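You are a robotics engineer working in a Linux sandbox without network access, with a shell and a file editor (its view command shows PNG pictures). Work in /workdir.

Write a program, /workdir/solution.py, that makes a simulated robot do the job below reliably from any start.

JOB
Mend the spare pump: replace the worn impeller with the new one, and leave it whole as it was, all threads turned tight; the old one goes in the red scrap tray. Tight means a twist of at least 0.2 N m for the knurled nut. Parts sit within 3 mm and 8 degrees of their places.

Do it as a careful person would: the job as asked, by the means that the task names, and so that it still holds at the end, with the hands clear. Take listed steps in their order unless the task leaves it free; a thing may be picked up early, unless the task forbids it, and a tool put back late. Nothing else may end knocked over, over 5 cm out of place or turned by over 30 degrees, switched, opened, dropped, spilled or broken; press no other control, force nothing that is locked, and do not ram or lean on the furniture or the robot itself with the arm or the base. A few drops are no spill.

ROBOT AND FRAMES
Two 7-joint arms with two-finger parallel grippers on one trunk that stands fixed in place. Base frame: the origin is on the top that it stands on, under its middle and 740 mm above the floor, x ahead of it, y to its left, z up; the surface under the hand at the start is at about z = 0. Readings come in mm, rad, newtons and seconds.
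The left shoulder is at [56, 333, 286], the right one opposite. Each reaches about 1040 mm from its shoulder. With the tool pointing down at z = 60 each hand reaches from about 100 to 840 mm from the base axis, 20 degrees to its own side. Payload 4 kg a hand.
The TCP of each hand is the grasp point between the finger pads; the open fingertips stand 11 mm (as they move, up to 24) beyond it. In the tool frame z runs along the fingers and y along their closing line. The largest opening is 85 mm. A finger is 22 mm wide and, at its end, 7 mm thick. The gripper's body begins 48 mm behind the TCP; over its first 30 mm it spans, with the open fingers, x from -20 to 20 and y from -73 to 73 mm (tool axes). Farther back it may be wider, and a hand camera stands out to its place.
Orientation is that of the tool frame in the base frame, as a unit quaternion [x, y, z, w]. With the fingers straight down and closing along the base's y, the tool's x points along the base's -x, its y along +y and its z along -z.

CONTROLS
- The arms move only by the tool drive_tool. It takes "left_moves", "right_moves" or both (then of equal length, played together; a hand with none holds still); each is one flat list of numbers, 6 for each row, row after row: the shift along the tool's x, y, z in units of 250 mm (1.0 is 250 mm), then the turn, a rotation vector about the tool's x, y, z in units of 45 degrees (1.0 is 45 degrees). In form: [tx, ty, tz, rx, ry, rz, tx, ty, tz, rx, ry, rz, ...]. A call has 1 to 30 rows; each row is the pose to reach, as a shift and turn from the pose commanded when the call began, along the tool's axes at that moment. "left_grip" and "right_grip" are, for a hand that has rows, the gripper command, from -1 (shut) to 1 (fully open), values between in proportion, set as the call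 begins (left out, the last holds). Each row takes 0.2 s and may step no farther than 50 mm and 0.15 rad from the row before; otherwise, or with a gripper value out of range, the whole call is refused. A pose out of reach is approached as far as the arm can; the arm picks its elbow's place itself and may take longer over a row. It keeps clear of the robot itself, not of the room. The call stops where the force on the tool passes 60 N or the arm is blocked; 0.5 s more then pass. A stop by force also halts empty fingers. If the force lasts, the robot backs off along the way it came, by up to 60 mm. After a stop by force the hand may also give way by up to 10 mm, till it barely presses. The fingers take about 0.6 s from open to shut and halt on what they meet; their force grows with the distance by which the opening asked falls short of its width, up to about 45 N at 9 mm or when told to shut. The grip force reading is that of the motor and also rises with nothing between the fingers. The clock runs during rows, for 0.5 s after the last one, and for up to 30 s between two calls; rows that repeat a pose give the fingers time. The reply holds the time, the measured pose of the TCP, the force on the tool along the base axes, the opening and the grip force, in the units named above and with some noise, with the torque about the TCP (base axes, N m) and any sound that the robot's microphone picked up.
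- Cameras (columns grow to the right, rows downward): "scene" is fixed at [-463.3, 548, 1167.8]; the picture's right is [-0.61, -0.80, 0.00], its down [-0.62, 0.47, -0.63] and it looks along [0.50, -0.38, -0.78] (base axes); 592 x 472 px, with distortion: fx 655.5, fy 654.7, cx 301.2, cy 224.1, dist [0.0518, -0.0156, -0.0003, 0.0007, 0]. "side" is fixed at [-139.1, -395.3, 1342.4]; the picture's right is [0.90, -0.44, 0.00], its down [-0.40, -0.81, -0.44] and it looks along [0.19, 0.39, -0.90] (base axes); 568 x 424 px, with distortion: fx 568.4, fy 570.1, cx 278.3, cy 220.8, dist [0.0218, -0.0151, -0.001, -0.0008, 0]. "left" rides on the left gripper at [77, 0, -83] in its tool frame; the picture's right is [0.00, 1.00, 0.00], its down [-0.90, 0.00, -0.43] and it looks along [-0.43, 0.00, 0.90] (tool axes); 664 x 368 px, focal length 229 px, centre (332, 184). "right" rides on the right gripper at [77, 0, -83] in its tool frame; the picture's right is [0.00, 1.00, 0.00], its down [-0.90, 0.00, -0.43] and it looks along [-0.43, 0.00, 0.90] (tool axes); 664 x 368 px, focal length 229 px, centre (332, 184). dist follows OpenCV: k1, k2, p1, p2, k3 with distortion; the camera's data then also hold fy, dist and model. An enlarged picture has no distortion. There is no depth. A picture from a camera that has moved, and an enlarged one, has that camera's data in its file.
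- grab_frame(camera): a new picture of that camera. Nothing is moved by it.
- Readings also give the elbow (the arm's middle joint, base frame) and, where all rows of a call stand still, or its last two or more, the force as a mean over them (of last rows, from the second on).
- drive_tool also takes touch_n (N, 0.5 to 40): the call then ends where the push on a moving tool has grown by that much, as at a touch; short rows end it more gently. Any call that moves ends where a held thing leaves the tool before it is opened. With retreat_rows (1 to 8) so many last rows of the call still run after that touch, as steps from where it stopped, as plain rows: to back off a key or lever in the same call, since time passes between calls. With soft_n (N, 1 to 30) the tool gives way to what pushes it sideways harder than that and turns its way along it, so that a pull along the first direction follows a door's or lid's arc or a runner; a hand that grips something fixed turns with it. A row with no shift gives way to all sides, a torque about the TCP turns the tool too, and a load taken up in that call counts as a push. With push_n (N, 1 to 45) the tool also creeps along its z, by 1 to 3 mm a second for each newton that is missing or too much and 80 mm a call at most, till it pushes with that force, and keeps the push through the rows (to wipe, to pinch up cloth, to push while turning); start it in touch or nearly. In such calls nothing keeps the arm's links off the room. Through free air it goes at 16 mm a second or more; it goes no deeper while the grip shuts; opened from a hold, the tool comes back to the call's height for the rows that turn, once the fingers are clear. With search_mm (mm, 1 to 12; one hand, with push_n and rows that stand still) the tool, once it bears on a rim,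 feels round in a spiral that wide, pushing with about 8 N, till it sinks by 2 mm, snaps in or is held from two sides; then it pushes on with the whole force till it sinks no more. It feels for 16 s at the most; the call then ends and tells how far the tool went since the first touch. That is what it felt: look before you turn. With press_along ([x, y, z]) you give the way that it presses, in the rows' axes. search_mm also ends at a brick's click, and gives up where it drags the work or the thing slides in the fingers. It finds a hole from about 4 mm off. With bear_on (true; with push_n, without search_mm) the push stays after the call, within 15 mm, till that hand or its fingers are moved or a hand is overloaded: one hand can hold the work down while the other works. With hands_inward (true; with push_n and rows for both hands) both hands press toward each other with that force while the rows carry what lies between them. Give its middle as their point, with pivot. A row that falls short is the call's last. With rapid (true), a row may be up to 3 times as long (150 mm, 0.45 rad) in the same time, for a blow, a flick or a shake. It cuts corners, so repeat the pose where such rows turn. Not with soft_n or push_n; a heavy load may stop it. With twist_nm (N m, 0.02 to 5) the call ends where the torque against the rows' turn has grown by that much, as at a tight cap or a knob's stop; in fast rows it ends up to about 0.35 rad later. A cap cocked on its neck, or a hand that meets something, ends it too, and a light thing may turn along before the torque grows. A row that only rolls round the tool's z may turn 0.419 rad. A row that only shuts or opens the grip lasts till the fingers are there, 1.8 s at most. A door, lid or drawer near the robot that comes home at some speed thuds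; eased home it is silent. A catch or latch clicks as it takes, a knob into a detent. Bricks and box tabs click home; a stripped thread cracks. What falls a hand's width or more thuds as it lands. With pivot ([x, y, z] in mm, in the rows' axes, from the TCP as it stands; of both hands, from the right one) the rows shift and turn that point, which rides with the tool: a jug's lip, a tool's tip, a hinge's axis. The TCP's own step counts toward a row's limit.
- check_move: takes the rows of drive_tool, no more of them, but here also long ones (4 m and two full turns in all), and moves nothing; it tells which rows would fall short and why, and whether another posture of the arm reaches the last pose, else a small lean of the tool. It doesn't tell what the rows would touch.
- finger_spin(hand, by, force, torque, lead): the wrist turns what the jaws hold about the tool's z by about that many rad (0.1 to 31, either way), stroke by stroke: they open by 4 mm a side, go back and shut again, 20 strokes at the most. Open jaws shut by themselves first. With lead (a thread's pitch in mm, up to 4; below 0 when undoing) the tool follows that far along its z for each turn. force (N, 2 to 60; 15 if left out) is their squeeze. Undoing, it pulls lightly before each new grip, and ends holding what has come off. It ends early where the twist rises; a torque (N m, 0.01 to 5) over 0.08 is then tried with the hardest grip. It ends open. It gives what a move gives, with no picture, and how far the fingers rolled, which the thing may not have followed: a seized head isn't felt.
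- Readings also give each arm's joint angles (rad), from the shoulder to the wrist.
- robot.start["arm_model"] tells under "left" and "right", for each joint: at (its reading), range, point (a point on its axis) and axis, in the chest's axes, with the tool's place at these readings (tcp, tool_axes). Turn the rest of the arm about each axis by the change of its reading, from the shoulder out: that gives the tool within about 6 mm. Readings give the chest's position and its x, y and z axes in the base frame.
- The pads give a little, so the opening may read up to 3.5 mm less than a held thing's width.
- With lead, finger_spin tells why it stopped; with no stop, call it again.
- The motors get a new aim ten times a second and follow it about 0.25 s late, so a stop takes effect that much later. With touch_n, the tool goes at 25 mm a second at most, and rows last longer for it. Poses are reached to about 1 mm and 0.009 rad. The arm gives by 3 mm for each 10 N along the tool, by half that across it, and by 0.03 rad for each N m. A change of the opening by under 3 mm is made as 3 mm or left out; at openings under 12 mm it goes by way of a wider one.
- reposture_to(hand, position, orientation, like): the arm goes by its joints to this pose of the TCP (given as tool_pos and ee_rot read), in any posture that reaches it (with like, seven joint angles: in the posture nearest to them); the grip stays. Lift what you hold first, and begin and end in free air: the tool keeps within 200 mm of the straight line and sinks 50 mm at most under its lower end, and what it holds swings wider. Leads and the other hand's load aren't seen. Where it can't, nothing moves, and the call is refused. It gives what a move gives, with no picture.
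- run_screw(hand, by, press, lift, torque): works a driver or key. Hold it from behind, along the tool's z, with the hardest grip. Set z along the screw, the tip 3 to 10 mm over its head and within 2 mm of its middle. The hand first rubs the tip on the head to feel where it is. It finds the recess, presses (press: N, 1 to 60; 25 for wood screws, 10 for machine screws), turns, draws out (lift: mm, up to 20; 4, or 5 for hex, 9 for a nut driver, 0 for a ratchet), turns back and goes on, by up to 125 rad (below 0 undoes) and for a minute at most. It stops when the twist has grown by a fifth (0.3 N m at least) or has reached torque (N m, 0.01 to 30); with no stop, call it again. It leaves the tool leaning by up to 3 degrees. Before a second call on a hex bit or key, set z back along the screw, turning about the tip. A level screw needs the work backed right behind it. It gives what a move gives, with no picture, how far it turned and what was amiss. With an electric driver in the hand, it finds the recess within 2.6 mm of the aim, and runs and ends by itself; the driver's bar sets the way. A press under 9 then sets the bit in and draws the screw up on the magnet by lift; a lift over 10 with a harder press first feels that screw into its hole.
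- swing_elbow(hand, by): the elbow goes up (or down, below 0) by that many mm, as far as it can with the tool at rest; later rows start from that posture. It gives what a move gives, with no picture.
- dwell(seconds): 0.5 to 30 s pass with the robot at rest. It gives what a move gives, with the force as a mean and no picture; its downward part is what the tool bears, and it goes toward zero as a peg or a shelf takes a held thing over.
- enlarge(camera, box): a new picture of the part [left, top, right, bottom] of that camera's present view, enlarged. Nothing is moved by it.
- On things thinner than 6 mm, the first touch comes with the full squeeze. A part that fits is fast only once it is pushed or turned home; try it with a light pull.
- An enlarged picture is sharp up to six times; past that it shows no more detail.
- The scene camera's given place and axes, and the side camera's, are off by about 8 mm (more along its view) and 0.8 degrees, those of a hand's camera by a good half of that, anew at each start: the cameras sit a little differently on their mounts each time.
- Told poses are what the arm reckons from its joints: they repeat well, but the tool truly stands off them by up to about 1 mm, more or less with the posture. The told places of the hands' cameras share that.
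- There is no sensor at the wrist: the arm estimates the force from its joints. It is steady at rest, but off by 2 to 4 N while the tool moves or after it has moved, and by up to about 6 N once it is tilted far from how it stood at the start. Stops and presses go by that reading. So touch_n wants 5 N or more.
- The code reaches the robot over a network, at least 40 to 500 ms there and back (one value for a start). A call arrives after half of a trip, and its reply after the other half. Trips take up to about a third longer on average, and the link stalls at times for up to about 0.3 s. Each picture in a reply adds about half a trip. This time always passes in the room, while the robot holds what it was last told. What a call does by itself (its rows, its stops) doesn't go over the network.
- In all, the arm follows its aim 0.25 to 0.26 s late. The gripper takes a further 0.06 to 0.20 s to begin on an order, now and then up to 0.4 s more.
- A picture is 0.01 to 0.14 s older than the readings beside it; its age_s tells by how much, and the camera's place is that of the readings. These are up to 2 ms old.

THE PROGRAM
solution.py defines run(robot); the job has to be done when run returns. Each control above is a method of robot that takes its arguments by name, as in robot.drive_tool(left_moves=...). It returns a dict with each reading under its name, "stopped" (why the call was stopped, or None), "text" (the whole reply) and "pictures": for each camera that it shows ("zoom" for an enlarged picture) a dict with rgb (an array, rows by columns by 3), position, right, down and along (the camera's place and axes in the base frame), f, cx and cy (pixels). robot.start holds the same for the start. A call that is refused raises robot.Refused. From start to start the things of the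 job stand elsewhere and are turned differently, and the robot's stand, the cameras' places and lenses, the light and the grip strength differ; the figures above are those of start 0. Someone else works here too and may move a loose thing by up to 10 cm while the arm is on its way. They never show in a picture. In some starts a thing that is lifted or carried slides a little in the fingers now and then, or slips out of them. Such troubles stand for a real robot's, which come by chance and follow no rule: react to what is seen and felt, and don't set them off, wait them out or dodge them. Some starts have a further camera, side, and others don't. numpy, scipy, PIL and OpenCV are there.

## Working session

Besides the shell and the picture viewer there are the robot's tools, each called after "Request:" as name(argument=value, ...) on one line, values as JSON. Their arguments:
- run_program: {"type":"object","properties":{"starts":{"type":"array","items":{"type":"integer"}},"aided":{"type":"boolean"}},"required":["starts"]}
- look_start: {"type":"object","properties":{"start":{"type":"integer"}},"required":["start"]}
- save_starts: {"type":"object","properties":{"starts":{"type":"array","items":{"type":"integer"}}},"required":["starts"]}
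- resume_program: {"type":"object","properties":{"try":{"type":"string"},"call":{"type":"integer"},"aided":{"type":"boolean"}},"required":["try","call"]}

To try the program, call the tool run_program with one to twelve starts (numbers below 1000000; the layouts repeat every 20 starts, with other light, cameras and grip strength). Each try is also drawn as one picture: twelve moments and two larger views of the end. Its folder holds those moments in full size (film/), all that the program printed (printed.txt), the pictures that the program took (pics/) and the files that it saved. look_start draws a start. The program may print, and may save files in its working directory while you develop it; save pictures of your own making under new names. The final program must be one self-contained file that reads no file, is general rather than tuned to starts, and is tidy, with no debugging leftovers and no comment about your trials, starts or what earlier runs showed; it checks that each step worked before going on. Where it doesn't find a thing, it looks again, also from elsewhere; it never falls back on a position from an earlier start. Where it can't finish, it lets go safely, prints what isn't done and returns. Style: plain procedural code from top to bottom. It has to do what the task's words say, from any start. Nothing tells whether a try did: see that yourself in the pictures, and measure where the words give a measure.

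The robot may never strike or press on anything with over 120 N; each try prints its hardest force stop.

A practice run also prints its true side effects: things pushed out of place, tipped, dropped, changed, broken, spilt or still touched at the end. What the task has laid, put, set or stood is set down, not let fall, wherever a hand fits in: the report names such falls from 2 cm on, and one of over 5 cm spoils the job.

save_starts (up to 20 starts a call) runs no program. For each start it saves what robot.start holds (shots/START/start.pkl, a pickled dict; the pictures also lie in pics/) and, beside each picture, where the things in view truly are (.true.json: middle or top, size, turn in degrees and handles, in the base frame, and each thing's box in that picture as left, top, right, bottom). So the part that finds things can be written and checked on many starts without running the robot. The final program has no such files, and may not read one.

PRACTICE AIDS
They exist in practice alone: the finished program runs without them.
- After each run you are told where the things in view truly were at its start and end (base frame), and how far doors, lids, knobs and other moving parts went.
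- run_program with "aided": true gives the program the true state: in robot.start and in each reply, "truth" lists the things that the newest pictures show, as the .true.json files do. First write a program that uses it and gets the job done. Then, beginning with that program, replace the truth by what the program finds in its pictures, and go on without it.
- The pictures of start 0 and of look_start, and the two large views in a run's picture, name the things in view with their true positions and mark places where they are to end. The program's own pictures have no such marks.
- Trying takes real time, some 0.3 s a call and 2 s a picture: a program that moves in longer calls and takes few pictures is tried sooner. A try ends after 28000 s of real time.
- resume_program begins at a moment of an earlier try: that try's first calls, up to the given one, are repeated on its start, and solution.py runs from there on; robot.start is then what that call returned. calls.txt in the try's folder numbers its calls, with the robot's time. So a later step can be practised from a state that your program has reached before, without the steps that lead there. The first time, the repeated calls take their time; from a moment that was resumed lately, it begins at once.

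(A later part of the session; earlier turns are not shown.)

```bash
cd /workdir; sed -n 920,1360p dev/core.py
```

```text
            yaws = [easy]
        elif part.shape is COVER and not arm.load:
            yaws = pose[3] + STUD_ANGLES  # the camera then sees two of its three ears
        yaws = sorted(yaws, key=crowding)
    for yaw in yaws:
        if abs(wrap(yaw - easy)) > 2.9:
            continue
        p = grip_point(part.shape, pose, yaw, lean)
        try:
            travel(job, arm, [*p[:2], carry_height(part.shape, pose)], yaw, lean)
        except job.robot.Refused:
            continue
        if can_move(arm, p - arm.p):
            return True
    return False


def grip(job, arm, part, lean, yaws=None):
    """Look at the part, go down and shut the fingers on it. False if it was not where it should be."""
    shape = part.shape
    if not hover(job, arm, part, part.pose, lean, yaws):
        raise Barred(f'the {arm.name} hand has no way to the {part.name}')
    set_fingers(arm, shape.opening)
    pose = measure(arm, shape, part.pose, 20, 0.4 if shape.tilt else np.pi)
    part.misses += 1
    if pose is None:
        if in_pump(part) and part.misses % 3:
            return False
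        raise Lost(f'the {part.name} is not where it was')
    part.pose, p = pose, grip_point(shape, pose, arm.yaw, lean)
    settle(arm, [*p[:2], carry_height(shape, pose)], within=1.5)
    pose = measure(arm, shape, pose) if go(arm, p, touch_n=10) else None
    if pose is None and shape.tilt and arm.p[2] < p[2] + 8:
        pose = part.pose
    if pose is not None:
        part.pose = pose
        settle(arm, grip_point(shape, pose, arm.yaw, lean), within=0.6)
        set_fingers(arm, 0)
        if holds(arm, part):
            arm.load, part.misses = part, 0
            note_offset(arm, pose)
            return True
        set_fingers(arm, shape.opening)
    go_to_height(arm, carry_height(shape, part.pose))
    return False


def note_offset(arm, pose):
    yaw = measured_yaw(arm)
    arm.offset = np.array([*((pose[:3] - measured(arm)[0]) @ spun(yaw)), pose[3] - yaw])


def load_pose(arm):
    yaw = measured_yaw(arm)
    return np.array([*(measured(arm)[0] + spun(yaw) @ arm.offset[:3]), arm.offset[3] + yaw])


def look_at_load(arm):
    """Measure how the part sits in the fingers now; it may have slid down."""
    part, guess = arm.load, load_pose(arm)
    view = look(arm, guess, part.shape.radius + 8, part.shape.height)
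    pose, score = fit(view, part.shape, guess, 8, 0.25, free_height=True)
    for slide in (5, 10):
        slid = fit(view, part.shape, guess - [0, 0, slide, 0], 8, 0.25, free_height=True)
        pose, score = slid if slid[1] > score + 0.15 else (pose, score)
    if abs(pose[2] - guess[2]) < 3:
        pose, score = fit(view, part.shape, guess, 8, 0.25)
    if score > GOOD_FIT and abs(pose[2] - guess[2]) < 15:
        note_offset(arm, pose)


def tcp_for(arm, pose, z):
    """Where the TCP goes to bring the held part over the pose, with its underside at z."""
    return np.array([*pose[:2], z]) - spun(arm.yaw) @ arm.offset[:3]


def lower(arm, pose, near):
    """Bring the held part down till it touches, slowly from the height near on. Gives its height."""
    if go(arm, tcp_for(arm, pose, near), touch_n=10):
        go(arm, tcp_for(arm, pose, pose[2] - 5), step=2.0, touch_n=6)
    if load_pose(arm)[2] > pose[2] + 2.5:
        look_at_load(arm)
    return load_pose(arm)[2]


def let_go(arm):
    part = arm.load
    part.pose = load_pose(arm)
    set_fingers(arm, part.shape.opening)
    go_to_height(arm, CARRY_Z)


def set_down(job, arm, place):
    """Stand the held part on the bench or in the tray."""
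    part = arm.load
    if not hover(job, arm, part, place, arm.lean):
        raise Trouble(f'the {arm.name} hand has no way to put the {part.name} down')
    look_at_load(arm)
    if abs(lower(arm, place, place[2] + 10) - place[2]) > 4.5:
        go_to_height(arm, CARRY_Z)
        return False
    let_go(arm)
    part.pose[2] = place[2]
    return True


def put_aside(job, arm, place=None, grips=None):
    """Stand the held part at the place, or else at a free one that these grips reach."""
    part = arm.load
    for _ in range(4):
        if place is None:
            place = free_place(job, part, grips or [(arm, arm.lean)])
        if set_down(job, arm, place):
            return
        job.bare[apart(MAP, place) < part.shape.radius] = False
        update_clearance(job)
        place = None
    raise Trouble(f'the {part.name} could not be put down')


def best_lane(job, part, arm, points, lean):
    """The room for a hand that leans this far over the points, and the yaw at which it has most."""
    yaws, rooms = np.arange(16) * np.pi / 8, []
    lengths = np.arange(60, 360, 50) if lean > 0.6 else np.array([60] if lean > -0.4 else [-60, -110])
    for yaw in yaws:
        back = np.array([*heading(yaw), 0])
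        wrist = points + back * (WRIST_TO_TCP + FINGERTIP) * np.sin(lean)
        distance = apart(wrist, arm.foot)
        handy = (distance > 240) & (distance < 620) & ((wrist[..., :2] - arm.foot) @ heading(yaw) < 0.2 * distance)
        lane = points[..., None, :] + lengths[:, None] * back
        gaps = np.min([clearance(job, lane), room(job, lane, but=[part]), robot_room(job, lane)], axis=(0, -1))
        rooms.append(handy * np.minimum(gaps, clearance(job, wrist)))
    return np.max(rooms, axis=0), yaws[np.argmax(rooms, axis=0)]


def set_down_leaning(job, arm, place, lean):
    """Bring the held part down on the bench with the hand leaning this far, and draw the hand back."""
    part = arm.load
    go_to_height(arm, carry_height(part.shape, part.pose))
    travel(job, arm, [*place[:2], arm.p[2]], best_lane(job, part, arm, place[:3], lean)[1])
    arm.lean = lean
    along = tool_axes(arm.yaw, lean)[:, 2]
    behind = place[:3] - 15 * along
    if go(arm, behind + [0, 0, 100], touch_n=20) and go(arm, behind + [0, 0, part.shape.height + 10], touch_n=12):
        go(arm, behind, step=2.0, touch_n=7)
    part.pose = place
    set_fingers(arm, part.shape.opening)
    go(arm, arm.p - 45 * along, touch_n=15)
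    go_to_height(arm, CARRY_Z)
    arm.lean = 0.0
    go(arm, arm.p)


def turn_up(job, part):
    """Grip a tipped part across its tilt and stand it on the bench, by up to a quarter turn nearer
    to upright. An upturned plate would fall back from that: it is set down as it is and taken
    again with the hand leaning the other way."""
    leans = [LEAST_LEAN] if part.kind is PLATE and part.shape.tilt > 3 else []
    leans.append(min(TIP_LEAN + part.shape.tilt, MOST_LEAN))
    for arm, _ in grips_at(job, part.shape, part.pose, upright=True):
        with suppress(Barred):
            lanes = np.min([best_lane(job, part, arm, MAP, lean)[0] for lean in leans], axis=0)
            place = free_place(job, part, [(arm, 0.0)], lanes > 55)
            if grip(job, arm, part, TIP_LEAN) and len(leans) > 1:
                set_down_leaning(job, arm, place, TIP_LEAN)
                grip(job, arm, part, LEAST_LEAN, [best_lane(job, part, arm, place[:3], LEAST_LEAN)[1]])
            if arm.load:
                set_down_leaning(job, arm, place, leans[-1])
            return
    raise Trouble(f'the {part.name} lies tipped where no hand can turn it up')


def recover(job, part):
    """Find a lost part again and stand it upright."""
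    for _ in range(7):
        for arm in job.arms:
            if not arm.parked:
                set_fingers(arm, part.shape.opening)
        locate(job, part)
        if not part.shape.tilt:
            return
        with suppress(Lost):
            turn_up(job, part)
    raise Trouble(f'the {part.name} could not be stood upright')


def pick_up(job, part, goal, upright):
    """Grip the part with a hand that also reaches the goal, handing it over by way of the bench
    if need be. Gives that arm."""
    for _ in range(8):
        here, there = grips_at(job, part.shape, part.pose, in_pump(part)), grips_at(job, part.shape, goal, upright)
        if not here or not there:
            raise Trouble(f'the {part.name} or its place is out of reach')
        both = [pair for pair in here if any(pair[0] is arm and pair[1] == lean for arm, lean in there)]
        arm, lean = (both or here)[0]
        place = None if both else free_place(job, part, [here[0], there[0]])
        if grip(job, arm, part, lean):
            if both:
                return arm
            put_aside(job, arm, place, [here[0], there[0]])
    raise Trouble(f'the {part.name} could not be picked up')


def in_pump(part):
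    return part.pose[2] > part.shape.seat - 10


def take_off(job, part):
    """Take a part off the pump and stand it on the bench."""
    for _ in range(9):
        if not in_pump(part):
            part.place = None
            return
        grips = grips_at(job, part.shape, part.pose, upright=True)[:1]
        if not grips:
            raise Trouble(f'the {part.name} is out of reach')
        arm = grips[0][0]
        if (part.place is None or not reaches(arm, part.place, part.shape.hold - 15)
                or room(job, part.place, but=[part]) < part.shape.radius + 10):
            part.place = free_place(job, part, grips)
        try:
            if grip(job, arm, part, 0.0):
                if part.shape is NUT and apart(part.pose, home(arm.pump, part)) < 5:
                    unscrew(arm, part)
                put_aside(job, arm, part.place)
        except Lost:
            recover(job, part)
    raise Trouble(f'the {part.name} could not be taken off')


def lay_in_tray(job, arm):
    """Carry the held part over the tray, following that if it has been moved, and set it down there."""
    tray, floor = job.tray, np.array([0, 0, TRAY_FLOOR, 0])
    for _ in range(3):
        before = tray.pose
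        hover(job, arm, arm.load, before + floor, arm.lean)
        if not recognise(job, arm, tray, look(arm), before, 120):
            return False
        if apart(before, tray.pose) < 30:
            return set_down(job, arm, (before + tray.pose) / 2 + floor)
    return False


def scrap(job, part):
    """Lay a part in the tray."""
    for _ in range(8):
        try:
            arm = pick_up(job, part, job.tray.pose + [0, 0, TRAY_FLOOR, 0], upright=False)
            laid = lay_in_tray(job, arm) and measure(arm, part.shape, part.pose) is not None
            if arm.load:
                put_aside(job, arm)
            find(job, job.tray)
            if laid and outside(part.pose, TRAY, job.tray.pose) < 8 - part.shape.radius:
                return
        except Lost:
            recover(job, part)
    raise Trouble(f'the {part.name} could not be laid in the tray')


def insert(job, arm, part):
    """Lower the held part into its place in the pump. False if it doesn't go home."""
    shape, goal = part.shape, home(arm.pump, part)
    goal[2] += THREAD * (shape is NUT)
    yaws = None
    if shape is not NUT:
        yaws = goal[3] - arm.offset[3] + (shape.period or 0.5) * np.array([0, 1, -1, 2])
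    if shape is IMPELLER:
        yaws = sorted(yaws, key=lambda yaw: abs(wrap(yaw - easy_yaw(arm, goal))))
    if not hover(job, arm, part, goal, yaws=yaws):
        return False
    for _ in range(3):
        look_at_load(arm)
        go(arm, tcp_for(arm, goal, shape.entry + 6), touch_n=10)
        look_at_load(arm)
        turn = wrap(goal[3] - load_pose(arm)[3], shape.period) if shape.period else 0.0
        if abs(turn) > 0.005:
            go(arm, arm.p, arm.yaw + turn)
        settle(arm, tcp_for(arm, goal, shape.entry))
        if lower(arm, goal, shape.entry - 1) > goal[2] + 2.5:
            drive(arm, np.zeros(3), np.zeros(3), 3, push_n=10, search_mm=4)
        if load_pose(arm)[2] < goal[2] + 2.5:
            return True
        go_to_height(arm, CARRY_Z)
    return False


def put_in(job, part):
    """Fetch a part from the bench and put it in its place in the pump; gives the arm that did it."""
    for _ in range(8):
        try:
            arm = pick_up(job, part, home(job.pump.pose, part), upright=True)
            if not insert(job, arm, part):
                put_aside(job, arm)
                continue
            let_go(arm)
            goal = home(arm.pump, part)
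            pose = measure(arm, part.shape, part.pose, free_height=True)
            if pose is not None and apart(pose, goal) < 2.5:
                return arm
        except Lost:
            recover(job, part)
    raise Trouble(f'the {part.name} could not be put in')


# ---------------------------------------------------------------- the nuts

def stroke_ends(arm):
    """The yaws between which the hand can turn here."""
    return [arm.yaw + next((sign * turn for turn in (2.5, 2.0, 1.5, 1.0, 0.5) if can_move(arm, (0, 0, 0), sign * turn)), 0)
            for sign in (-1, 1)]


def regrip(arm, nut, yaw, z):
    """Turn the open hand back and take the nut again, its underside being at z."""
    roll(arm, yaw)
    settle(arm, np.array([*nut.pose[:2], z + NUT.hold]), within=0.8)
    set_fingers(arm, 0)
    if not holds(arm, nut):
        raise Lost('the nut is not on its stud')


def unscrew(arm, nut):
    """Turn the gripped nut stroke by stroke till it follows a light pull."""
    low, high = stroke_ends(arm)
    middle, turned = arm.yaw, 0.0
    while turned < 80 and high - low > 0.9:
        rise = (high - arm.yaw) / (2 * np.pi) * PITCH
        turned += max(roll(arm, high, rise), 0.5)
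        if turned > 25:
            before, z = arm.p[2], measured(arm)[0][2]
            go_to_height(arm, before + 4, step=2.0)
            if measured(arm)[0][2] - z > 2.8:
                arm.load = nut
                note_offset(arm, np.array([*measured(arm)[0] - [0, 0, NUT.hold], 0]))
                go_to_height(arm, CARRY_Z)
                roll(arm, middle)
                return
            go_to_height(arm, before)
        set_fingers(arm, NUT.opening)
        regrip(arm, nut, low, NUT.seat + min(turned / (2 * np.pi) * PITCH, THREAD))
    raise Trouble('a nut does not come off')


def screw_down(arm, nut):
    """Turn a nut down its thread, then on till it meets the twist with three fresh grips in a row.
    False if it isn't down and tight then."""
    nut.pose = home(arm.pump, nut)
    settle(arm, np.array([*nut.pose[:2], CARRY_Z]), within=1.5)
    if not go(arm, nut.pose[:3] + [0, 0, THREAD + NUT.hold], touch_n=10):
        return False
    low, high = stroke_ends(arm)
    whole, turned, firm = 2 * np.pi * THREAD / PITCH, 0.0, 0
    for _ in range(40):
        seated = turned > whole
        start, end = (low + high) / 2 + np.array([0.7, -0.5]) if seated else (high, low)
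        regrip(arm, nut, start, NUT.seat + THREAD * max(1 - turned / whole, 0))
        turned -= roll(arm, end, (end - start) / whole * THREAD, twist_nm=TIGHT if seated else 0.45)
        firm = firm + 1 if seated and arm.reply['stopped'] else 0
        if firm:  # a stop backs off a little
            roll(arm, arm.yaw - 0.35)
        set_fingers(arm, NUT.opening)
        if firm == 3 or turned > whole + 20:
            break
    go_to_height(arm, CARRY_Z)
    pose = measure(arm, NUT, nut.pose, free_height=True)
    return firm == 3 and pose is not None and pose[2] < NUT.seat + 3.5


def fasten(job, nut):
    """Put a nut on its stud and tighten it; one that jams or doesn't take is put on afresh."""
    for _ in range(3):
        arm = put_in(job, nut)
        try:
            if screw_down(arm, nut):
                return
        except Lost:
            recover(job, nut)
        take_off(job, nut)
    raise Trouble('a nut could not be turned tight')


# ---------------------------------------------------------------- the job

def make_job(robot):
    """A thing's shape is its kind as it lies now; its place is the spot kept for it on the bench;
    misses counts failed grips in a row."""
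    def thing(name, shape, brass=False, stud=None):
        return Record(name=name, kind=shape, shape=shape, brass=brass, stud=stud, pose=None, place=None, misses=0)

    job = Record(robot=robot, arms=[make_arm(robot, name) for name in ('left', 'right')],
                 pump=thing('pump', PUMP), tray=thing('scrap tray', TRAY),
                 cover=thing('pump cover', COVER), plate=thing('wear plate', PLATE),
                 worn=thing('worn impeller', IMPELLER), new=thing('new impeller', IMPELLER, brass=True),
                 nuts=[thing('knurled nut', NUT, brass=True, stud=k) for k in range(3)],
                 bare=np.zeros(MAP.shape[:2], bool), checked=np.zeros(MAP.shape[:2], bool),
                 clearance=np.zeros(MAP.shape[:2]))
    job.parts = [job.cover, job.plate, job.worn, job.new] + job.nuts
    job.things = [job.pump, job.tray] + job.parts
    return job


def mend(job, to_do):
    locate_work(job)
    for part in job.nuts + [job.cover, job.plate]:
        take_off(job, part)
    to_do.pop(0)
    scrap(job, job.worn)
    to_do.pop(0)
    put_in(job, job.new)
    to_do.pop(0)
    put_in(job, job.plate)
    put_in(job, job.cover)
    to_do.pop(0)
    for nut in job.nuts:
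        fasten(job, nut)
    to_do.pop(0)


def clear_hands(job):
    """Set down whatever is still held and take the hands away."""
    for arm in job.arms:
        try:
            if arm.load:
                put_aside(job, arm)
            if not arm.parked:
                set_fingers(arm, max(reading(arm, 'grip_width'), 40))
                park(arm)
        except (Trouble, job.robot.Refused) as trouble:
            print(f'The {arm.name} hand could not be cleared: {trouble}')


def run(robot):
    job = make_job(robot)
    to_do = ['open the pump', 'scrap the worn impeller', 'put in the new impeller',
             'put back the wear plate and the cover', 'tighten the nuts']
    try:
        mend(job, to_do)
    except (Trouble, robot.Refused) as trouble:
        print(f'Stopped: {trouble}')
    clear_hands(job)
    print('Not done: ' + '; '.join(to_do) if to_do else 'The pump is mended.')
```

```bash
cd /workdir; cat dev/hooks.py; cat dev/x_drop.py; cat dev/mk.sh; cat dev/L; ls runs/028_start87 | head -30
```

```text
# ======================= development hooks (not part of the final program)
import pickle as _pk, traceback as _tb, copy as _cp
np.set_printoptions(precision=1, suppress=True, linewidth=250, floatmode='fixed')
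_D = Record(n=0, truth=[], fits=[], log=open('log.txt', 'w'), depth=0, clock=0, job=None)
def _log(*a):
    print('%4d %6.1f' % (_D.n, _D.clock), ' ' * _D.depth, *a, file=_D.log, flush=True)
def _fmt(p):
    return 'None' if p is None else '[%.1f %.1f %.1f %.1f]' % (*p[:3], np.degrees(wrap(p[3])) if len(p) > 3 else 0)
class _Proxy:
    def __init__(s, r): s._r = r; s.start = r.start; s.Refused = r.Refused
    def __getattr__(s, name):
        def call(**kw):
            _D.n += 1
            try: rep = getattr(s._r, name)(**kw)
            except s._r.Refused as e:
                _D.n -= 1
                _log('REFUSED', name, str(e)[:200], {k: v for k, v in kw.items() if k in ('hand', 'position')}); raise
            _D.clock = rep.get('clock', _D.clock)
            if rep.get('truth'): _D.truth = rep['truth']
            if name == 'check_move':
                if 'every row is in reach' not in rep['text']: _log('check', rep['text'][:220])
            elif name not in ('enlarge', 'grab_frame'):
                h = kw.get('hand') or ('left' if 'left_moves' in kw else 'right')
                R = Rotation.from_quat(rep[h + '_ee_rot']).as_matrix(); j = rep[h + '_joint angles']
                opt = {k: (round(v, 2) if isinstance(v, float) else v) for k, v in kw.items() if not k.endswith('moves') and k not in ('hand', 'position', 'orientation', 'like')}
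                mv = kw.get(h + '_moves')
                extra = {k[:60]: str(v)[:110] for k, v in rep.items() if not k.startswith(('left_', 'right_', 'chest', 'left joints', 'right joints', 'stopped in')) and k not in ('text', 'truth', 'pictures', 'clock', 'stopped')}
                _log('.', h[0], name[:5], (np.r_[np.array(mv[-6:-3]) * 250, mv[-1] * 45] if mv else ''), opt or '', '->', np.array(rep[h + '_tool_pos']), 'y%.1f' % np.degrees(np.arctan2(-R[0, 1], R[1, 1])), 'F', np.array(rep[h + '_ft_force']), 'T%.2f' % rep[h + '_wrist_torque'][2], 'w%.1f' % rep[h + '_grip_width'], 'j%.1f/%.1f' % (j[2], j[6]), (rep['stopped'] or '')[:110], extra or '')
            return rep
        return call
def _nm(shape): return {56: 'nut', 48: 'cover', 44: 'plate', 32: 'impeller', 0: 'pump'}[getattr(shape, 'seat', 0)]
def _true(shape, pose):
    best = None
    for t in _D.truth:
        if _nm(shape).replace('pump', 'plate') in t['name'] and 'centre' in t:
            c = np.array([*t['centre'][:2], t['foot_top_z'][0], np.radians(t['yaw'] + 90)])
            if shape is COVER: c[:2] += 10 * heading(c[3])
            if best is None or apart(c, pose) < apart(best[0], pose): best = (c, t.get('tilt'))
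    return best
_fit = fit
def fit(view, shape, guess, reach, turn=np.pi, free_height=False):
    pose, score = _fit(view, shape, guess, reach, turn, free_height)
    t = _true(shape, pose); e = ''
    if t:
        d = pose - t[0]; d[3] = wrap(d[3], shape.period) if shape.period else 0
        e = 'err %s tilt %s' % (_fmt(d), t[1])
    _log('fit', _nm(shape) + ('/%.1f' % shape.tilt if getattr(shape, 'tilt', 0) else ''), 'guess', _fmt(guess), '->', _fmt(pose), 'score %.2f' % score, 'z' * free_height, e)
    arm = min(_D.job.arms, key=lambda a: np.linalg.norm(measured(a)[0] - view.tool[0]))
    _D.fits.append(dict(n=_D.n, shape=_nm(shape).upper(), model=shape, guess=guess.copy(), reach=reach, turn=turn, free=free_height, pose=pose.copy(), score=score, truth=t, tool=view.tool, opening=view.opening, mount=arm.mount.copy(), wood=arm.wood, held=arm.load is not None))
    return pose, score
_inspect, _search = best_match, search
def search(views, shapes, guess, reach, turn=np.pi, heights=(0,), count=1):
    if len(views) > 1 or len(shapes) > 1: _D.last = dict(views=[{k: v for k, v in vars(w).items() if k != 'tone'} for w in views], guess=guess, reach=reach, heights=heights)
    return _search(views, shapes, guess, reach, turn, heights, count)
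def best_match(job, part, p, reach, heights, z):
    import time; t0 = time.process_time(); _D.last = None
    r = _inspect(job, part, p, reach, heights, z)
    t = r[1] and _true(part.kind, r[2])
    _log('inspect', part.name, np.array(p[:2]), len(heights), '-> %.2f' % r[0], r[1] and '%.1f' % r[1].tilt, _fmt(r[2]), 'true', t and _fmt(t[0]), t and t[1], '%.0fs' % (time.process_time() - t0))
    if _D.last: _pk.dump(dict(_D.last, part=[i for i, q in enumerate(job.parts) if q is part][0], poses=[q.pose for q in job.parts], pump=job.pump.pose, truth=_D.truth, wood=[a.wood for a in job.arms]), open('insp_%04d.pkl' % _D.n, 'wb'))
    return r
def _load(path, robot):
    st = _pk.load(open(path, 'rb')); global make_arm
    def make_arm(robot, name):
        a = Record(**[x for x in st['arms'] if x['name'] == name][0]); a.robot = robot; a.load = None; a.reply = robot.start
        resync(a); a.parked = a.p[2] > 460; a.lean = 0.0
        return a
    job = _make_job(robot); job.bare, job.clearance, job.checked = st['bare'], st['clearance'], st['checked']
    for t, p, q in zip(job.things, st['poses'], st['places']): t.pose, t.place = p, q
    _D.job = job; return job
def _traced(name):
    f = globals()[name]
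    def g(*a, **k):
        _log('>', name, *[x.name if hasattr(x, 'name') else _fmt(x) if isinstance(x, np.ndarray) and x.ndim == 1 and len(x) > 2 else x if isinstance(x, (float, int)) else '' for x in a])
        _D.depth += 1
        try: r = f(*a, **k)
        except Exception as e:
            _log('!', name, repr(e)[:150]); raise
        finally: _D.depth -= 1
        if r is not None: _log('<', name, r.name if hasattr(r, 'name') else _fmt(r) if isinstance(r, np.ndarray) else r)
        if name == 'calibrate': _log('mount', a[1].mount[:3], np.degrees(a[1].mount[3:]), 'pump', _fmt(a[1].pump))
        if name == 'look_at_load': _log('offset', _fmt(a[0].offset))
        if name in ('locate_work', 'take_off', 'scrap', 'put_in', 'fasten'): _save(name)
        return r
    globals()[name] = g
def _save(tag):
    j = _D.job
    _pk.dump(_D.fits, open('fits.pkl', 'wb'))
    st = dict(n=_D.n, bare=j.bare, clearance=j.clearance, checked=j.checked, poses=[t.pose for t in j.things], places=[t.place for t in j.things],
              arms=[{k: v for k, v in vars(a).items() if k not in ('robot', 'load')} for a in j.arms])
    _pk.dump(st, open('state_%04d_%s.pkl' % (_D.n, tag), 'wb'))
for _n in 'locate_work calibrate find recognise free_place grip look_at_load set_down recover pick_up take_off scrap insert put_in unscrew screw_down fasten see_tray lower lay_in_tray locate turn_up'.split():
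    if _n in globals(): _traced(_n)
_make_job = make_job
def make_job(robot):
    _D.job = _make_job(robot); return _D.job
_run = run
def run(robot):
    try: _run(_Proxy(robot))
    except Exception:
        _log(_tb.format_exc()); print(_tb.format_exc()[-160:])
    finally:
        if _D.job: _save('end')
        print('calls', _D.n, 'clock', _D.clock)
_hop, _grip = hop, grip
_X = Record(rng=None, plan=None, due=False)
def grip(job, arm, part, lean, yaws=None):
    inside = in_pump(part)
    r = _grip(job, arm, part, lean, yaws)
    if _X.rng is None:
        _X.rng = np.random.default_rng(int(abs(arm.robot.start['left_tool_pos'][0] * 10 + arm.robot.start['right_tool_pos'][1] * 1000)))
        _X.plan = {('pump cover', bool(_X.rng.integers(2))), ('wear plate', True), ('worn impeller', True), ('new impeller', False)}
    if r and not part.shape.tilt:
        _X.due = (part.name, inside) in _X.plan; _X.plan.discard((part.name, inside))
    return r
def hop(arm, p, yaw, lean=0.0):
    if arm.load and _X.due:
        if apart(arm.p, _D.job.pump.pose) < 30 or apart(p, _D.job.pump.pose) < 30:
            _X.due = False
            far = arm.p if apart(arm.p, _D.job.pump.pose) > 30 else np.array(p[:3])
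            c = np.array([*_D.job.pump.pose[:2], CARRY_Z])
            go(arm, c + (far - c) / apart(far, c) * min(_X.rng.uniform(5, 110), apart(far, c)))
            part = arm.load
            set_fingers(arm, part.shape.opening)
            _log('DROP', part.name, _fmt(arm.p), apart(arm.p, c).round())
            set_fingers(arm, 0); arm.load = part; check_load(arm)
    _hop(arm, p, yaw, lean)
#!/bin/sh
cd /workdir && cat dev/core.py dev/hooks.py $@ > solution.py && python3 -c "import ast;ast.parse(open('solution.py').read())"
#!/bin/bash
# L run a b [width] [filter]
awk -v a=$2 -v b=$3 '$1>=a && $1<=b' /workdir/runs/$1/log.txt | sed 's/; the commanded pose.*//; s/np.float64//g; s/  */ /g; s/stopped in row \([0-9]*\) ([a-z]* hand): the /STOP\1 /; s/force on the tool changed by as much as was asked/touch/; s/torque grew by the amount asked/twist/; s/drive \[0.0 0.0 0.0 0.0\]/-/; s/ j[-0-9./]* / /' | grep -v "${5:-XXXX}" | cut -c1-${4:-200}
calls.txt
film
film.png
fits.pkl
insp_0238.pkl
insp_0244.pkl
insp_0253.pkl
insp_0259.pkl
insp_0268.pkl
insp_0274.pkl
log.txt
pics
printed.txt
solution.py
state_0095_locate_work.pkl
state_0169_take_off.pkl
state_0278_end.pkl
```

```bash
cd /workdir; for s in 80 87 83; do echo == $s; tail -n 22 runs/028_start$s/log.txt | cut -c1-190; done
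```

```text
== 80
 862 3280.7     . l repos   -> [ -5.9 517.0 138.4] y31.4 F [0.0 0.3 1.0] T-0.13 w70.5 j0.3/-1.7  
 864 3287.3     . l repos   -> [ 56.0 528.2 137.6] y-88.9 F [-0.3 -0.9  1.4] T-0.03 w70.5 j0.1/0.0  
 865 3293.4     . l repos   -> [119.0 519.2 137.9] y150.7 F [0.6 0.4 4.9] T0.06 w70.5 j-0.1/1.8  
 866 3293.4     inspect worn impeller [ 57.2 484.6] 3 -> 0.14 1.9 [46.3 474.0 2.0 164.1] true [49.0 183.0 0.0 123.0] 0 8s
 866 3293.4    > turn_up  worn impeller
 866 3293.4     > free_place  worn impeller  
 867 3306.0      . l repos   -> [119.3 518.8 344.8] y150.7 F [-0.2 -1.9  2.6] T-0.13 w70.5 j0.1/1.8  
 868 3312.1      . l repos   -> [122.5 530.6 469.4] y-107.5 F [ 0.7 -1.8  2.8] T-0.15 w70.5 j0.0/0.0  
 869 3313.7      . l repos   -> [165.0 511.7 470.2] y-119.7 F [-0.4 -1.7  1.9] T-0.11 w70.5 j0.0/-0.0  
 870 3317.0      . r repos   -> [ 238.7 -349.5  438.6] y173.9 F [ 0.4  1.1 -0.6] T0.06 w85.3 j0.0/0.0  
 871 3320.6      . r repos   -> [ 174.6 -171.9  407.6] y-125.7 F [ 0.0 -0.2 -0.1] T0.10 w85.3 j-0.0/0.0  
 872 3322.8      . r repos   -> [179.1  -1.5 376.1] y-110.0 F [-1.1  0.3  1.2] T0.14 w85.3 j-0.1/-0.0  
 873 3325.0      . r repos   -> [183.7 167.8 344.5] y-103.9 F [-0.2 -0.1 -0.8] T0.24 w85.3 j-0.0/-0.0  
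 874 3325.0     < free_place [184.0 168.0 0.0 0.0]
 874 3325.0     > grip  right worn impeller -0.2 
 874 3325.0      ! grip Barred('the place is too near the wall')
 874 3325.0     ! turn_up Trouble('the worn impeller lies tipped where no hand can turn it up')
 874 3325.0    ! recover Trouble('the worn impeller lies tipped where no hand can turn it up')
 874 3325.0   ! scrap Trouble('the worn impeller lies tipped where no hand can turn it up')
 875 3326.7  . r drive [0.0 0.0 0.0 0.0] {'right_grip': 1.0} -> [184.1 168.0 345.3] y-104.0 F [-0.1  0.9 -1.6] T0.28 w85.3 j-0.0/-0.0  
 876 3329.6  . r repos   -> [ 110.4 -126.2  469.5] y-104.0 F [-1.7  1.5 -0.9] T0.29 w85.3 j-0.0/0.0  
 877 3336.5  . r repos   -> [ 164.9 -512.1  469.6] y120.1 F [-0.2  0.7 -1.2] T0.16 w85.3 j0.0/-0.0  
== 87
 254  588.3     . l repos   -> [262.0  81.5 149.8] y129.1 F [-0.2  1.1  0.6] T-0.03 w38.1 j-0.0/0.0  
 256  594.7     . l repos   -> [247.7 166.9 150.2] y-110.8 F [ 0.6  0.5 -0.4] T-0.11 w38.1 j0.0/-1.9  
 258  606.7     . l repos   -> [180.9 112.7 149.6] y8.7 F [ 0.6  0.4 -0.6] T-0.11 w38.1 j-0.0/1.9  
 259  606.7     inspect knurled nut [230.4 120.2] 5 -> 0.07 1.6 [236.3 115.9 26.0 -71.7] true [276.0 82.0 56.0 -45.0] 0 6s
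 260  619.1     . l repos   -> [245.4 189.4 345.3] y143.0 F [0.7 2.0 0.4] T-0.28 w38.1 j0.0/0.0  
 263  625.5     . l repos   -> [227.1 263.5 345.2] y-97.0 F [0.5 1.4 0.0] T-0.07 w38.1 j-0.0/-1.8  
 266  637.1     . l repos   -> [169.4 187.4 344.8] y22.7 F [0.3 1.3 0.7] T0.00 w38.1 j0.0/1.8  
 268  637.1     inspect knurled nut [205.5 220.1] 1 -> 0.87 0.0 [212.6 240.8 -0.0 -0.0] true [212.0 239.0 4.0 114.0] 180 7s
 269  650.6     . l repos   -> [255.3 215.6 138.4] y149.7 F [-1.1  0.9  0.1] T-0.16 w38.1 j0.1/0.0  
 271  656.8     . l repos   -> [251.8 280.6 137.5] y-89.8 F [0.7 0.6 0.3] T-0.16 w38.1 j0.2/-1.8  
 273  668.1     . l repos   -> [197.6 187.1 138.0] y29.7 F [ 0.3  1.3 -0.4] T-0.01 w38.1 j-0.1/1.8  
 274  668.1     inspect knurled nut [212.6 240.8] 3 -> 0.65 3.1 [211.7 240.1 2.0 -0.0] true [212.0 239.0 4.0 114.0] 180 5s
 274  668.1    > turn_up  knurled nut
 274  668.1     > free_place  knurled nut  
 274  668.1      ! free_place Barred('there is no free place for the knurled nut')
 274  668.1     ! turn_up Trouble('the knurled nut lies tipped where no hand can turn it up')
 274  668.1    ! recover Trouble('the knurled nut lies tipped where no hand can turn it up')
 274  668.1   ! take_off Trouble('the knurled nut lies tipped where no hand can turn it up')
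 275  680.4  . l drive [0.0 0.0 0.0 0.0] {'left_grip': -0.06} -> [197.6 187.1 137.9] y29.2 F [ 0.6  1.6 -0.5] T0.00 w40.9 j-0.1/1.8  
 276  683.7  . l repos   -> [197.1 187.2 345.8] y29.2 F [0.2 1.3 0.0] T-0.18 w40.9 j0.0/1.8  
 277  689.7  . l repos   -> [205.5 178.9 470.1] y133.7 F [-0.2  0.1 -0.5] T-0.21 w40.9 j0.0/-0.0  
 278  695.2  . l repos   -> [164.9 512.0 469.5] y-119.9 F [ 0.6  0.6 -0.2] T-0.05 w40.9 j0.0/-0.0  
== 83
 411 1029.1  > free_place  wear plate 
 411 1029.1  < free_place [212.0 -88.0 0.0 0.0]
 411 1029.1  > set_down  left [212.0 -88.0 0.0 0.0]
 412 1031.0   . l repos   -> [300.5 404.5 138.0] y-75.8 F [-1.0  0.6 -1.9] T0.06 w67.6 j-0.3/-0.6  
 413 1034.3   . l repos   -> [271.7 239.6 137.6] y-145.2 F [-2.2  1.4 -0.7] T0.23 w67.6 j-0.2/-0.4  
 414 1037.3   . l repos   -> [242.5  73.3 137.9] y154.5 F [-0.8 -0.4  0.7] T-0.03 w67.6 j-0.1/-0.3  
 415 1039.7   . l repos   -> [213.6 -93.1 137.4] y110.1 F [-0.4 -1.0 -1.0] T-0.06 w67.6 j-0.0/-0.0  
 416 1039.7   > look_at_load left
 417 1039.7    fit plate/3.1 guess [212.0 -88.5 109.5 132.5] -> [213.6 -90.5 110.5 132.5] score 0.48 z err [1.6 0.5 0.5 0.0] tilt 180
 417 1039.7    fit plate/3.1 guess [212.0 -88.5 104.5 132.5] -> [215.3 -78.0 98.3 132.5] score 0.38 z err [3.3 13.0 -11.7 0.0] tilt 180
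 417 1039.7    fit plate/3.1 guess [212.0 -88.5 99.5 132.5] -> [215.3 -77.9 97.3 132.5] score 0.28 z err [3.3 13.1 -12.7 0.0] tilt 180
 417 1039.7    fit plate/3.1 guess [212.0 -88.5 109.5 132.5] -> [212.8 -88.6 109.5 132.5] score 0.52  err [0.8 2.4 -0.5 0.0] tilt 180
 417 1039.7   offset [4.6 -0.8 -27.9 22.4]
 417 1039.7   > lower left [212.0 -88.0 0.0 0.0] 10.0
 418 1044.7    . l drive [60.4  0.8 79.9  0.0] {'touch_n': 10} -> [213.1 -91.8  37.6] y110.2 F [ 1.1 -0.6  0.7] T0.13 w67.6 j-0.0/-0.0  
 419 1047.0    . l drive [ 9.1  0.0 11.9  0.0] {'touch_n': 6} -> [213.3 -92.5  27.6] y110.2 F [0.7 0.1 0.5] T0.23 w67.6 j-0.0/-0.0 stopped in row 8 (left hand): the force on the tool changed
 419 1047.0   < lower -0.2999719684508655
 420 1048.0   . l drive [0.0 0.0 0.0 0.0] {'left_grip': 0.99} -> [213.3 -92.5  27.6] y110.2 F [ 0.5 -0.1  0.3] T0.21 w84.4 j-0.0/-0.0  
 421 1049.3   . l drive [-66.9   0.2 -87.8  -0.1]  -> [212.8 -92.9 139.0] y110.3 F [-0.6 -1.0  0.2] T0.06 w84.4 j-0.0/-0.0  
 421 1049.3  < set_down True
 422 1050.0  . l drive [0.0 0.0 0.0 0.0] {'left_grip': np.float64(0.99)} -> [212.8 -92.7 138.4] y110.2 F [-0.4 -0.8  0.0] T0.09 w84.4 j-0.0/-0.0  
 422 1050.0  REFUSED reposture_to it found no way there; nothing moved {'hand': 'left', 'position': [213.30000000000004, -92.5, 345.0]}
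```

```bash
cd /workdir; for s in 80 81 82 84; do echo == $s; grep -n "DROP\|inspect\|turn_up\|! " runs/028_start$s/log.txt | cut -c1-170 | tail -n 32 | awk '{$1=""; print}' | head -32 | cut -c1-150 | grep -v "inspect.*-> 0.[012]"; done; cat dev/showmap2.py
```

```text
== 80
 671 2416.7 inspect worn impeller [509.1 52.0] 1 -> 0.47 1.9 [391.0 43.8 0.0 -0.4] true [209.0 -21.0 4.0 -117.0] 0 16s
 674 2440.5 inspect worn impeller [391.0 43.8] 3 -> 0.41 2.3 [398.0 34.5 4.0 -177.7] true [49.0 183.0 0.0 123.0] 0 2s
 684 2474.7 inspect worn impeller [ 309.6 -188.4] 1 -> 0.43 1.9 [268.2 -197.2 0.0 -1.7] true [209.0 -21.0 4.0 -117.0] 0 15s
 690 2518.3 inspect worn impeller [ 268.2 -197.2] 3 -> 0.35 1.4 [267.0 -201.1 2.0 179.4] true [49.0 183.0 0.0 123.0] 0 8s
 704 2576.2 inspect worn impeller [ 509.6 -188.0] 1 -> 0.35 1.9 [637.5 -292.1 0.0 -179.5] true [49.0 183.0 0.0 123.0] 0 16s
 714 2620.1 inspect worn impeller [308.6 291.6] 1 -> 0.39 1.9 [298.7 185.1 0.0 110.5] true [49.0 183.0 0.0 123.0] 0 19s
 719 2659.6 inspect worn impeller [298.7 185.1] 3 -> 0.34 1.4 [294.4 180.6 4.0 -66.8] true [49.0 183.0 0.0 123.0] 0 4s
 729 2699.2 inspect worn impeller [508.6 292.0] 1 -> 0.33 1.4 [473.5 247.2 0.0 6.2] true [49.0 183.0 0.0 123.0] 0 12s
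 740 2741.8 inspect worn impeller [89.1 51.2] 1 -> 0.52 0.2 [208.2 -19.8 -0.0 92.4] true [209.0 -21.0 4.0 -117.0] 0 16s
 746 2785.1 inspect worn impeller [208.2 -19.8] 3 -> 0.42 0.0 [208.3 -19.5 4.0 171.3] true [209.0 -21.0 4.0 -117.0] 0 7s
 752 2810.5 inspect worn impeller [ 89.6 -188.8] 1 -> 0.49 1.4 [124.9 -219.3 0.0 -179.6] true [209.0 -21.0 4.0 -117.0] 0 9s
 758 2848.6 inspect worn impeller [ 124.9 -219.3] 3 -> 0.34 2.3 [133.7 -219.5 2.0 -1.0] true [49.0 183.0 0.0 123.0] 0 7s
 812 3049.2 inspect worn impeller [ 510.1 -428.0] 1 -> 0.61 0.4 [561.0 -429.0 -0.0 175.9] true [49.0 183.0 0.0 123.0] 0 16s
 815 3072.3 inspect worn impeller [ 561.0 -429.0] 3 -> 0.52 0.2 [568.4 -429.5 -0.0 -146.2] true [49.0 183.0 0.0 123.0] 0 3s
 849 3208.9 inspect worn impeller [508.2 532.0] 1 -> 0.35 1.9 [634.3 622.4 -0.0 169.6] true [49.0 183.0 0.0 123.0] 0 16s
 866 3293.4 > turn_up worn impeller
 874 3325.0 ! grip Barred('the place is too near the wall')
 874 3325.0 ! turn_up Trouble('the worn impeller lies tipped where no hand can turn it up')
 874 3325.0 ! recover Trouble('the worn impeller lies tipped where no hand can turn it up')
 874 3325.0 ! scrap Trouble('the worn impeller lies tipped where no hand can turn it up')
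== 81
 522 1466.4 inspect worn impeller [260.4 -38.6] 1 -> 0.43 1.9 [218.9 -45.8 -0.0 0.2] true [164.0 115.0 0.0 -129.0] 180 18s
 528 1509.9 inspect worn impeller [218.9 -45.8] 3 -> 0.39 1.4 [217.3 -43.4 -0.0 179.0] true [51.0 122.0 0.0 -76.0] 0 9s
 538 1546.5 inspect worn impeller [ 40.4 -39.7] 1 -> 0.41 1.9 [-62.1 -9.7 0.0 -84.5] true [51.0 122.0 0.0 -76.0] 0 17s
 551 1604.1 inspect worn impeller [459.2 202.4] 1 -> 0.48 1.9 [341.3 192.2 -0.0 3.5] true [164.0 115.0 0.0 -129.0] 180 16s
 554 1627.3 inspect worn impeller [341.3 192.2] 3 -> 0.44 1.9 [346.6 203.3 0.0 -179.1] true [51.0 122.0 0.0 -76.0] 0 3s
 565 1660.5 inspect worn impeller [258.0 441.4] 1 -> 0.39 1.9 [383.3 395.1 0.0 94.6] true [51.0 122.0 0.0 -76.0] 0 17s
 577 1703.5 inspect worn impeller [ 38.0 440.3] 1 -> 0.39 1.4 [138.2 382.9 -0.0 -93.8] true [51.0 122.0 0.0 -76.0] 0 17s
 598 1792.1 inspect worn impeller [460.4 -37.6] 1 -> 0.37 1.4 [389.4 45.3 0.0 10.4] true [164.0 115.0 0.0 -129.0] 180 18s
 609 1844.0 inspect worn impeller [458.0 442.4] 1 -> 0.40 1.9 [358.6 344.5 0.0 5.2] true [51.0 122.0 0.0 -76.0] 0 17s
 620 1890.3 inspect worn impeller [ 261.5 -278.6] 1 -> 0.36 1.9 [349.0 -154.2 -0.0 146.9] true [51.0 122.0 0.0 -76.0] 0 15s
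 641 1984.1 inspect worn impeller [ 461.5 -277.6] 1 -> 0.68 0.2 [517.8 -278.5 -0.0 159.0] true [51.0 122.0 0.0 -76.0] 0 16s
 684 2197.7 inspect worn impeller [456.8 682.4] 1 -> 0.31 1.9 [441.6 655.2 0.0 -179.6] true [51.0 122.0 0.0 -76.0] 0 17s
 690 2241.0 > turn_up worn impeller
 690 2241.0 ! free_place Barred('there is no free place for the worn impeller')
 690 2241.0 ! turn_up Trouble('the worn impeller lies tipped where no hand can turn it up')
 690 2241.0 ! recover Trouble('the worn impeller lies tipped where no hand can turn it up')
 690 2241.0 ! scrap Trouble('the worn impeller lies tipped where no hand can turn it up')
== 82
 464 1282.0 inspect worn impeller [ 254.7 -198.0] 3 -> 0.36 0.6 [259.1 -205.5 2.0 28.1] true [216.0 -90.0 -2.0 1.0] 12 8s
 473 1315.7 inspect worn impeller [140.0 38.6] 1 -> 0.36 0.2 [215.8 -87.5 -0.0 123.9] true [216.0 -90.0 -2.0 1.0] 12 17s
 479 1357.8 inspect worn impeller [215.8 -87.5] 3 -> 0.57 0.2 [215.3 -92.6 -0.0 -126.1] true [216.0 -90.0 -2.0 1.0] 12 9s
 488 1392.0 inspect worn impeller [360.0 38.8] 1 -> 0.31 1.9 [287.0 -54.4 0.0 126.4] true [216.0 -90.0 -2.0 1.0] 12 15s
 494 1432.4 inspect worn impeller [287.0 -54.4] 3 -> 0.30 1.9 [288.7 -52.7 4.0 127.6] true [216.0 -90.0 -2.0 1.0] 12 10s
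 500 1458.5 inspect worn impeller [ 140.4 -441.4] 1 -> 0.57 1.4 [161.8 -498.4 0.0 -179.3] true [216.0 -90.0 -2.0 1.0] 12 14s
 508 1504.9 inspect worn impeller [ 161.8 -498.4] 3 -> 0.35 1.4 [165.0 -488.5 0.0 -179.9] true [216.0 -90.0 -2.0 1.0] 12 9s
 520 1553.0 inspect worn impeller [ 560.2 -201.0] 1 -> 0.37 1.9 [568.5 -282.9 0.0 173.4] true [216.0 -90.0 -2.0 1.0] 12 17s
 530 1593.6 inspect worn impeller [ 360.4 -441.2] 1 -> 0.44 1.4 [274.3 -407.9 0.0 86.8] true [216.0 -90.0 -2.0 1.0] 12 18s
 536 1636.2 inspect worn impeller [ 274.3 -407.9] 3 -> 0.36 1.4 [264.3 -410.6 0.0 92.8] true [216.0 -90.0 -2.0 1.0] 12 8s
 547 1674.3 inspect worn impeller [560.0 39.0] 1 -> 0.46 1.4 [509.0 -66.4 0.0 170.1] true [216.0 -90.0 -2.0 1.0] 12 13s
 554 1698.5 inspect worn impeller [139.8 278.6] 1 -> 0.41 1.9 [130.2 363.5 0.0 0.1] true [205.0 99.0 0.0 27.0] 0 11s
 591 1851.3 inspect worn impeller [ 560.4 -441.0] 1 -> 0.47 1.4 [499.1 -467.9 0.0 77.7] true [216.0 -90.0 -2.0 1.0] 12 16s
 600 1893.5 inspect worn impeller [559.8 279.0] 1 -> 0.43 1.4 [535.7 279.6 -0.0 -5.1] true [205.0 99.0 0.0 27.0] 0 12s
 644 2096.1 inspect worn impeller [ 560.6 -681.0] 1 -> 0.61 0.2 [616.7 -681.4 -0.0 -168.9] true [216.0 -90.0 -2.0 1.0] 12 14s
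 646 2111.9 inspect worn impeller [ 616.7 -681.4] 3 -> 0.67 1.9 [608.9 -689.2 4.0 17.1] true [216.0 -90.0 -2.0 1.0] 12 3s
 646 2111.9 > turn_up worn impeller
 652 2132.7 ! grip Barred('the place is too near the wall')
 652 2132.7 ! turn_up Trouble('the worn impeller lies tipped where no hand can turn it up')
 652 2132.7 ! recover Trouble('the worn impeller lies tipped where no hand can turn it up')
 652 2132.7 ! scrap Trouble('the worn impeller lies tipped where no hand can turn it up')
== 84
 354 901.9 inspect worn impeller [252.4 57.7] 3 -> 0.35 1.9 [241.3 63.0 4.0 20.7] true [321.0 176.0 0.0 -81.0] 0 10s
 363 938.5 inspect worn impeller [211.1 49.2] 18 -> 0.57 0.2 [208.7 50.4 32.0 145.9] true [321.0 176.0 0.0 -81.0] 0 134s
 369 994.6 inspect worn impeller [208.7 50.4] 5 -> 0.35 0.2 [217.6 49.7 32.0 39.8] true [321.0 176.0 0.0 -81.0] 0 16s
 379 1039.8 inspect worn impeller [311.1 49.4] 1 -> 0.53 1.9 [247.4 48.6 0.0 4.5] true [321.0 176.0 0.0 -81.0] 0 18s
 385 1083.6 inspect worn impeller [247.4 48.6] 3 -> 0.35 1.4 [243.7 49.2 4.0 173.8] true [321.0 176.0 0.0 -81.0] 0 9s
 394 1119.2 inspect worn impeller [91.1 48.9] 1 -> 0.39 1.9 [-28.9 7.1 0.0 88.2] true [328.0 -118.0 -19.0 -36.0] 140 18s
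 403 1164.8 inspect worn impeller [ 311.6 -190.6] 1 -> 0.51 2.3 [335.7 -118.7 0.0 173.5] true [328.0 -118.0 -19.0 -36.0] 140 15s
 407 1187.2 inspect worn impeller [ 335.7 -118.7] 3 -> 0.34 2.3 [335.1 -119.6 4.0 179.4] true [328.0 -118.0 -19.0 -36.0] 140 5s
 413 1206.8 inspect worn impeller [ 91.6 -191.1] 1 -> 0.55 1.4 [117.2 -197.7 0.0 -179.6] true [328.0 -118.0 -19.0 -36.0] 140 10s
 419 1244.3 inspect worn impeller [ 117.2 -197.7] 3 -> 0.31 1.9 [117.7 -199.9 2.0 -0.4] true [328.0 -118.0 -19.0 -36.0] 140 9s
 430 1277.7 inspect worn impeller [511.1 49.8] 1 -> 0.41 1.9 [393.1 100.2 -0.0 -0.8] true [321.0 176.0 0.0 -81.0] 0 17s
 443 1333.2 inspect worn impeller [310.7 289.4] 1 -> 0.41 1.9 [320.1 344.2 0.0 -70.0] true [321.0 176.0 0.0 -81.0] 0 17s
 463 1406.0 inspect worn impeller [ 90.7 288.9] 1 -> 0.33 1.4 [101.6 176.1 0.0 159.4] true [321.0 176.0 0.0 -81.0] 0 23s
 485 1509.9 inspect worn impeller [ 511.6 -190.2] 1 -> 0.54 1.9 [402.3 -137.1 0.0 -11.4] true [328.0 -118.0 -19.0 -36.0] 140 18s
 514 1628.5 inspect worn impeller [ 92.1 -431.1] 1 -> 0.34 1.4 [51.0 -391.8 0.0 53.8] true [328.0 -118.0 -19.0 -36.0] 140 17s
 537 1720.5 inspect worn impeller [510.7 289.8] 1 -> 0.47 1.4 [498.9 401.6 0.0 5.3] true [321.0 176.0 0.0 -81.0] 0 12s
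 549 1767.7 inspect worn impeller [ 512.1 -430.2] 1 -> 0.61 0.4 [560.9 -431.4 -0.0 176.9] true [328.0 -118.0 -19.0 -36.0] 140 18s
 552 1792.3 inspect worn impeller [ 560.9 -431.4] 3 -> 0.68 1.9 [561.1 -443.1 4.0 37.3] true [328.0 -118.0 -19.0 -36.0] 140 3s
 552 1792.3 > turn_up worn impeller
 557 1812.5 ! grip Barred('the place is too near the wall')
 557 1812.5 ! turn_up Trouble('the worn impeller lies tipped where no hand can turn it up')
 557 1812.5 ! recover Trouble('the worn impeller lies tipped where no hand can turn it up')
 557 1812.5 ! scrap Trouble('the worn impeller lies tipped where no hand can turn it up')
import sys,pickle,glob,os; sys.path.insert(0,'/workdir/dev')
from core import *
from vis import show
ims=[]
for r in sys.argv[1:]:
    st=pickle.load(open(sorted(glob.glob('/workdir/runs/%s/state_*'%r))[0],'rb'))
    im=np.dstack([np.clip(st['clearance']*1.5,0,200)]*3).astype(np.uint8); im[st['clearance']==0]=(120,0,0)
    im=np.ascontiguousarray(im[::-1,::-1])
    def px(p): c=(np.array(p[:2])-MAP[0,0,:2])/CELL; return (int(im.shape[1]-1-c[1]),int(im.shape[0]-1-c[0]))
    for p,q,rad in zip(st['poses'],st['places'],(67,75,66,34,27,27,13,13,13)):
        cv2.circle(im,px(p),int(rad/CELL),(0,90,255),1)
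        if q is not None: cv2.circle(im,px(q),int(rad/CELL),(0,255,0),1)
    for f in ((60,330),(60,-330),(0,0)): cv2.circle(im,px(f),14,(255,255,0),1)
    cv2.putText(im,r[-7:],(3,16),0,.5,(0,255,255),1); ims.append(im)
H=np.vstack([np.hstack(ims[i:i+3]) for i in range(0,len(ims),3)])
cv2.imwrite('/workdir/view/s.png',H[...,::-1])
```

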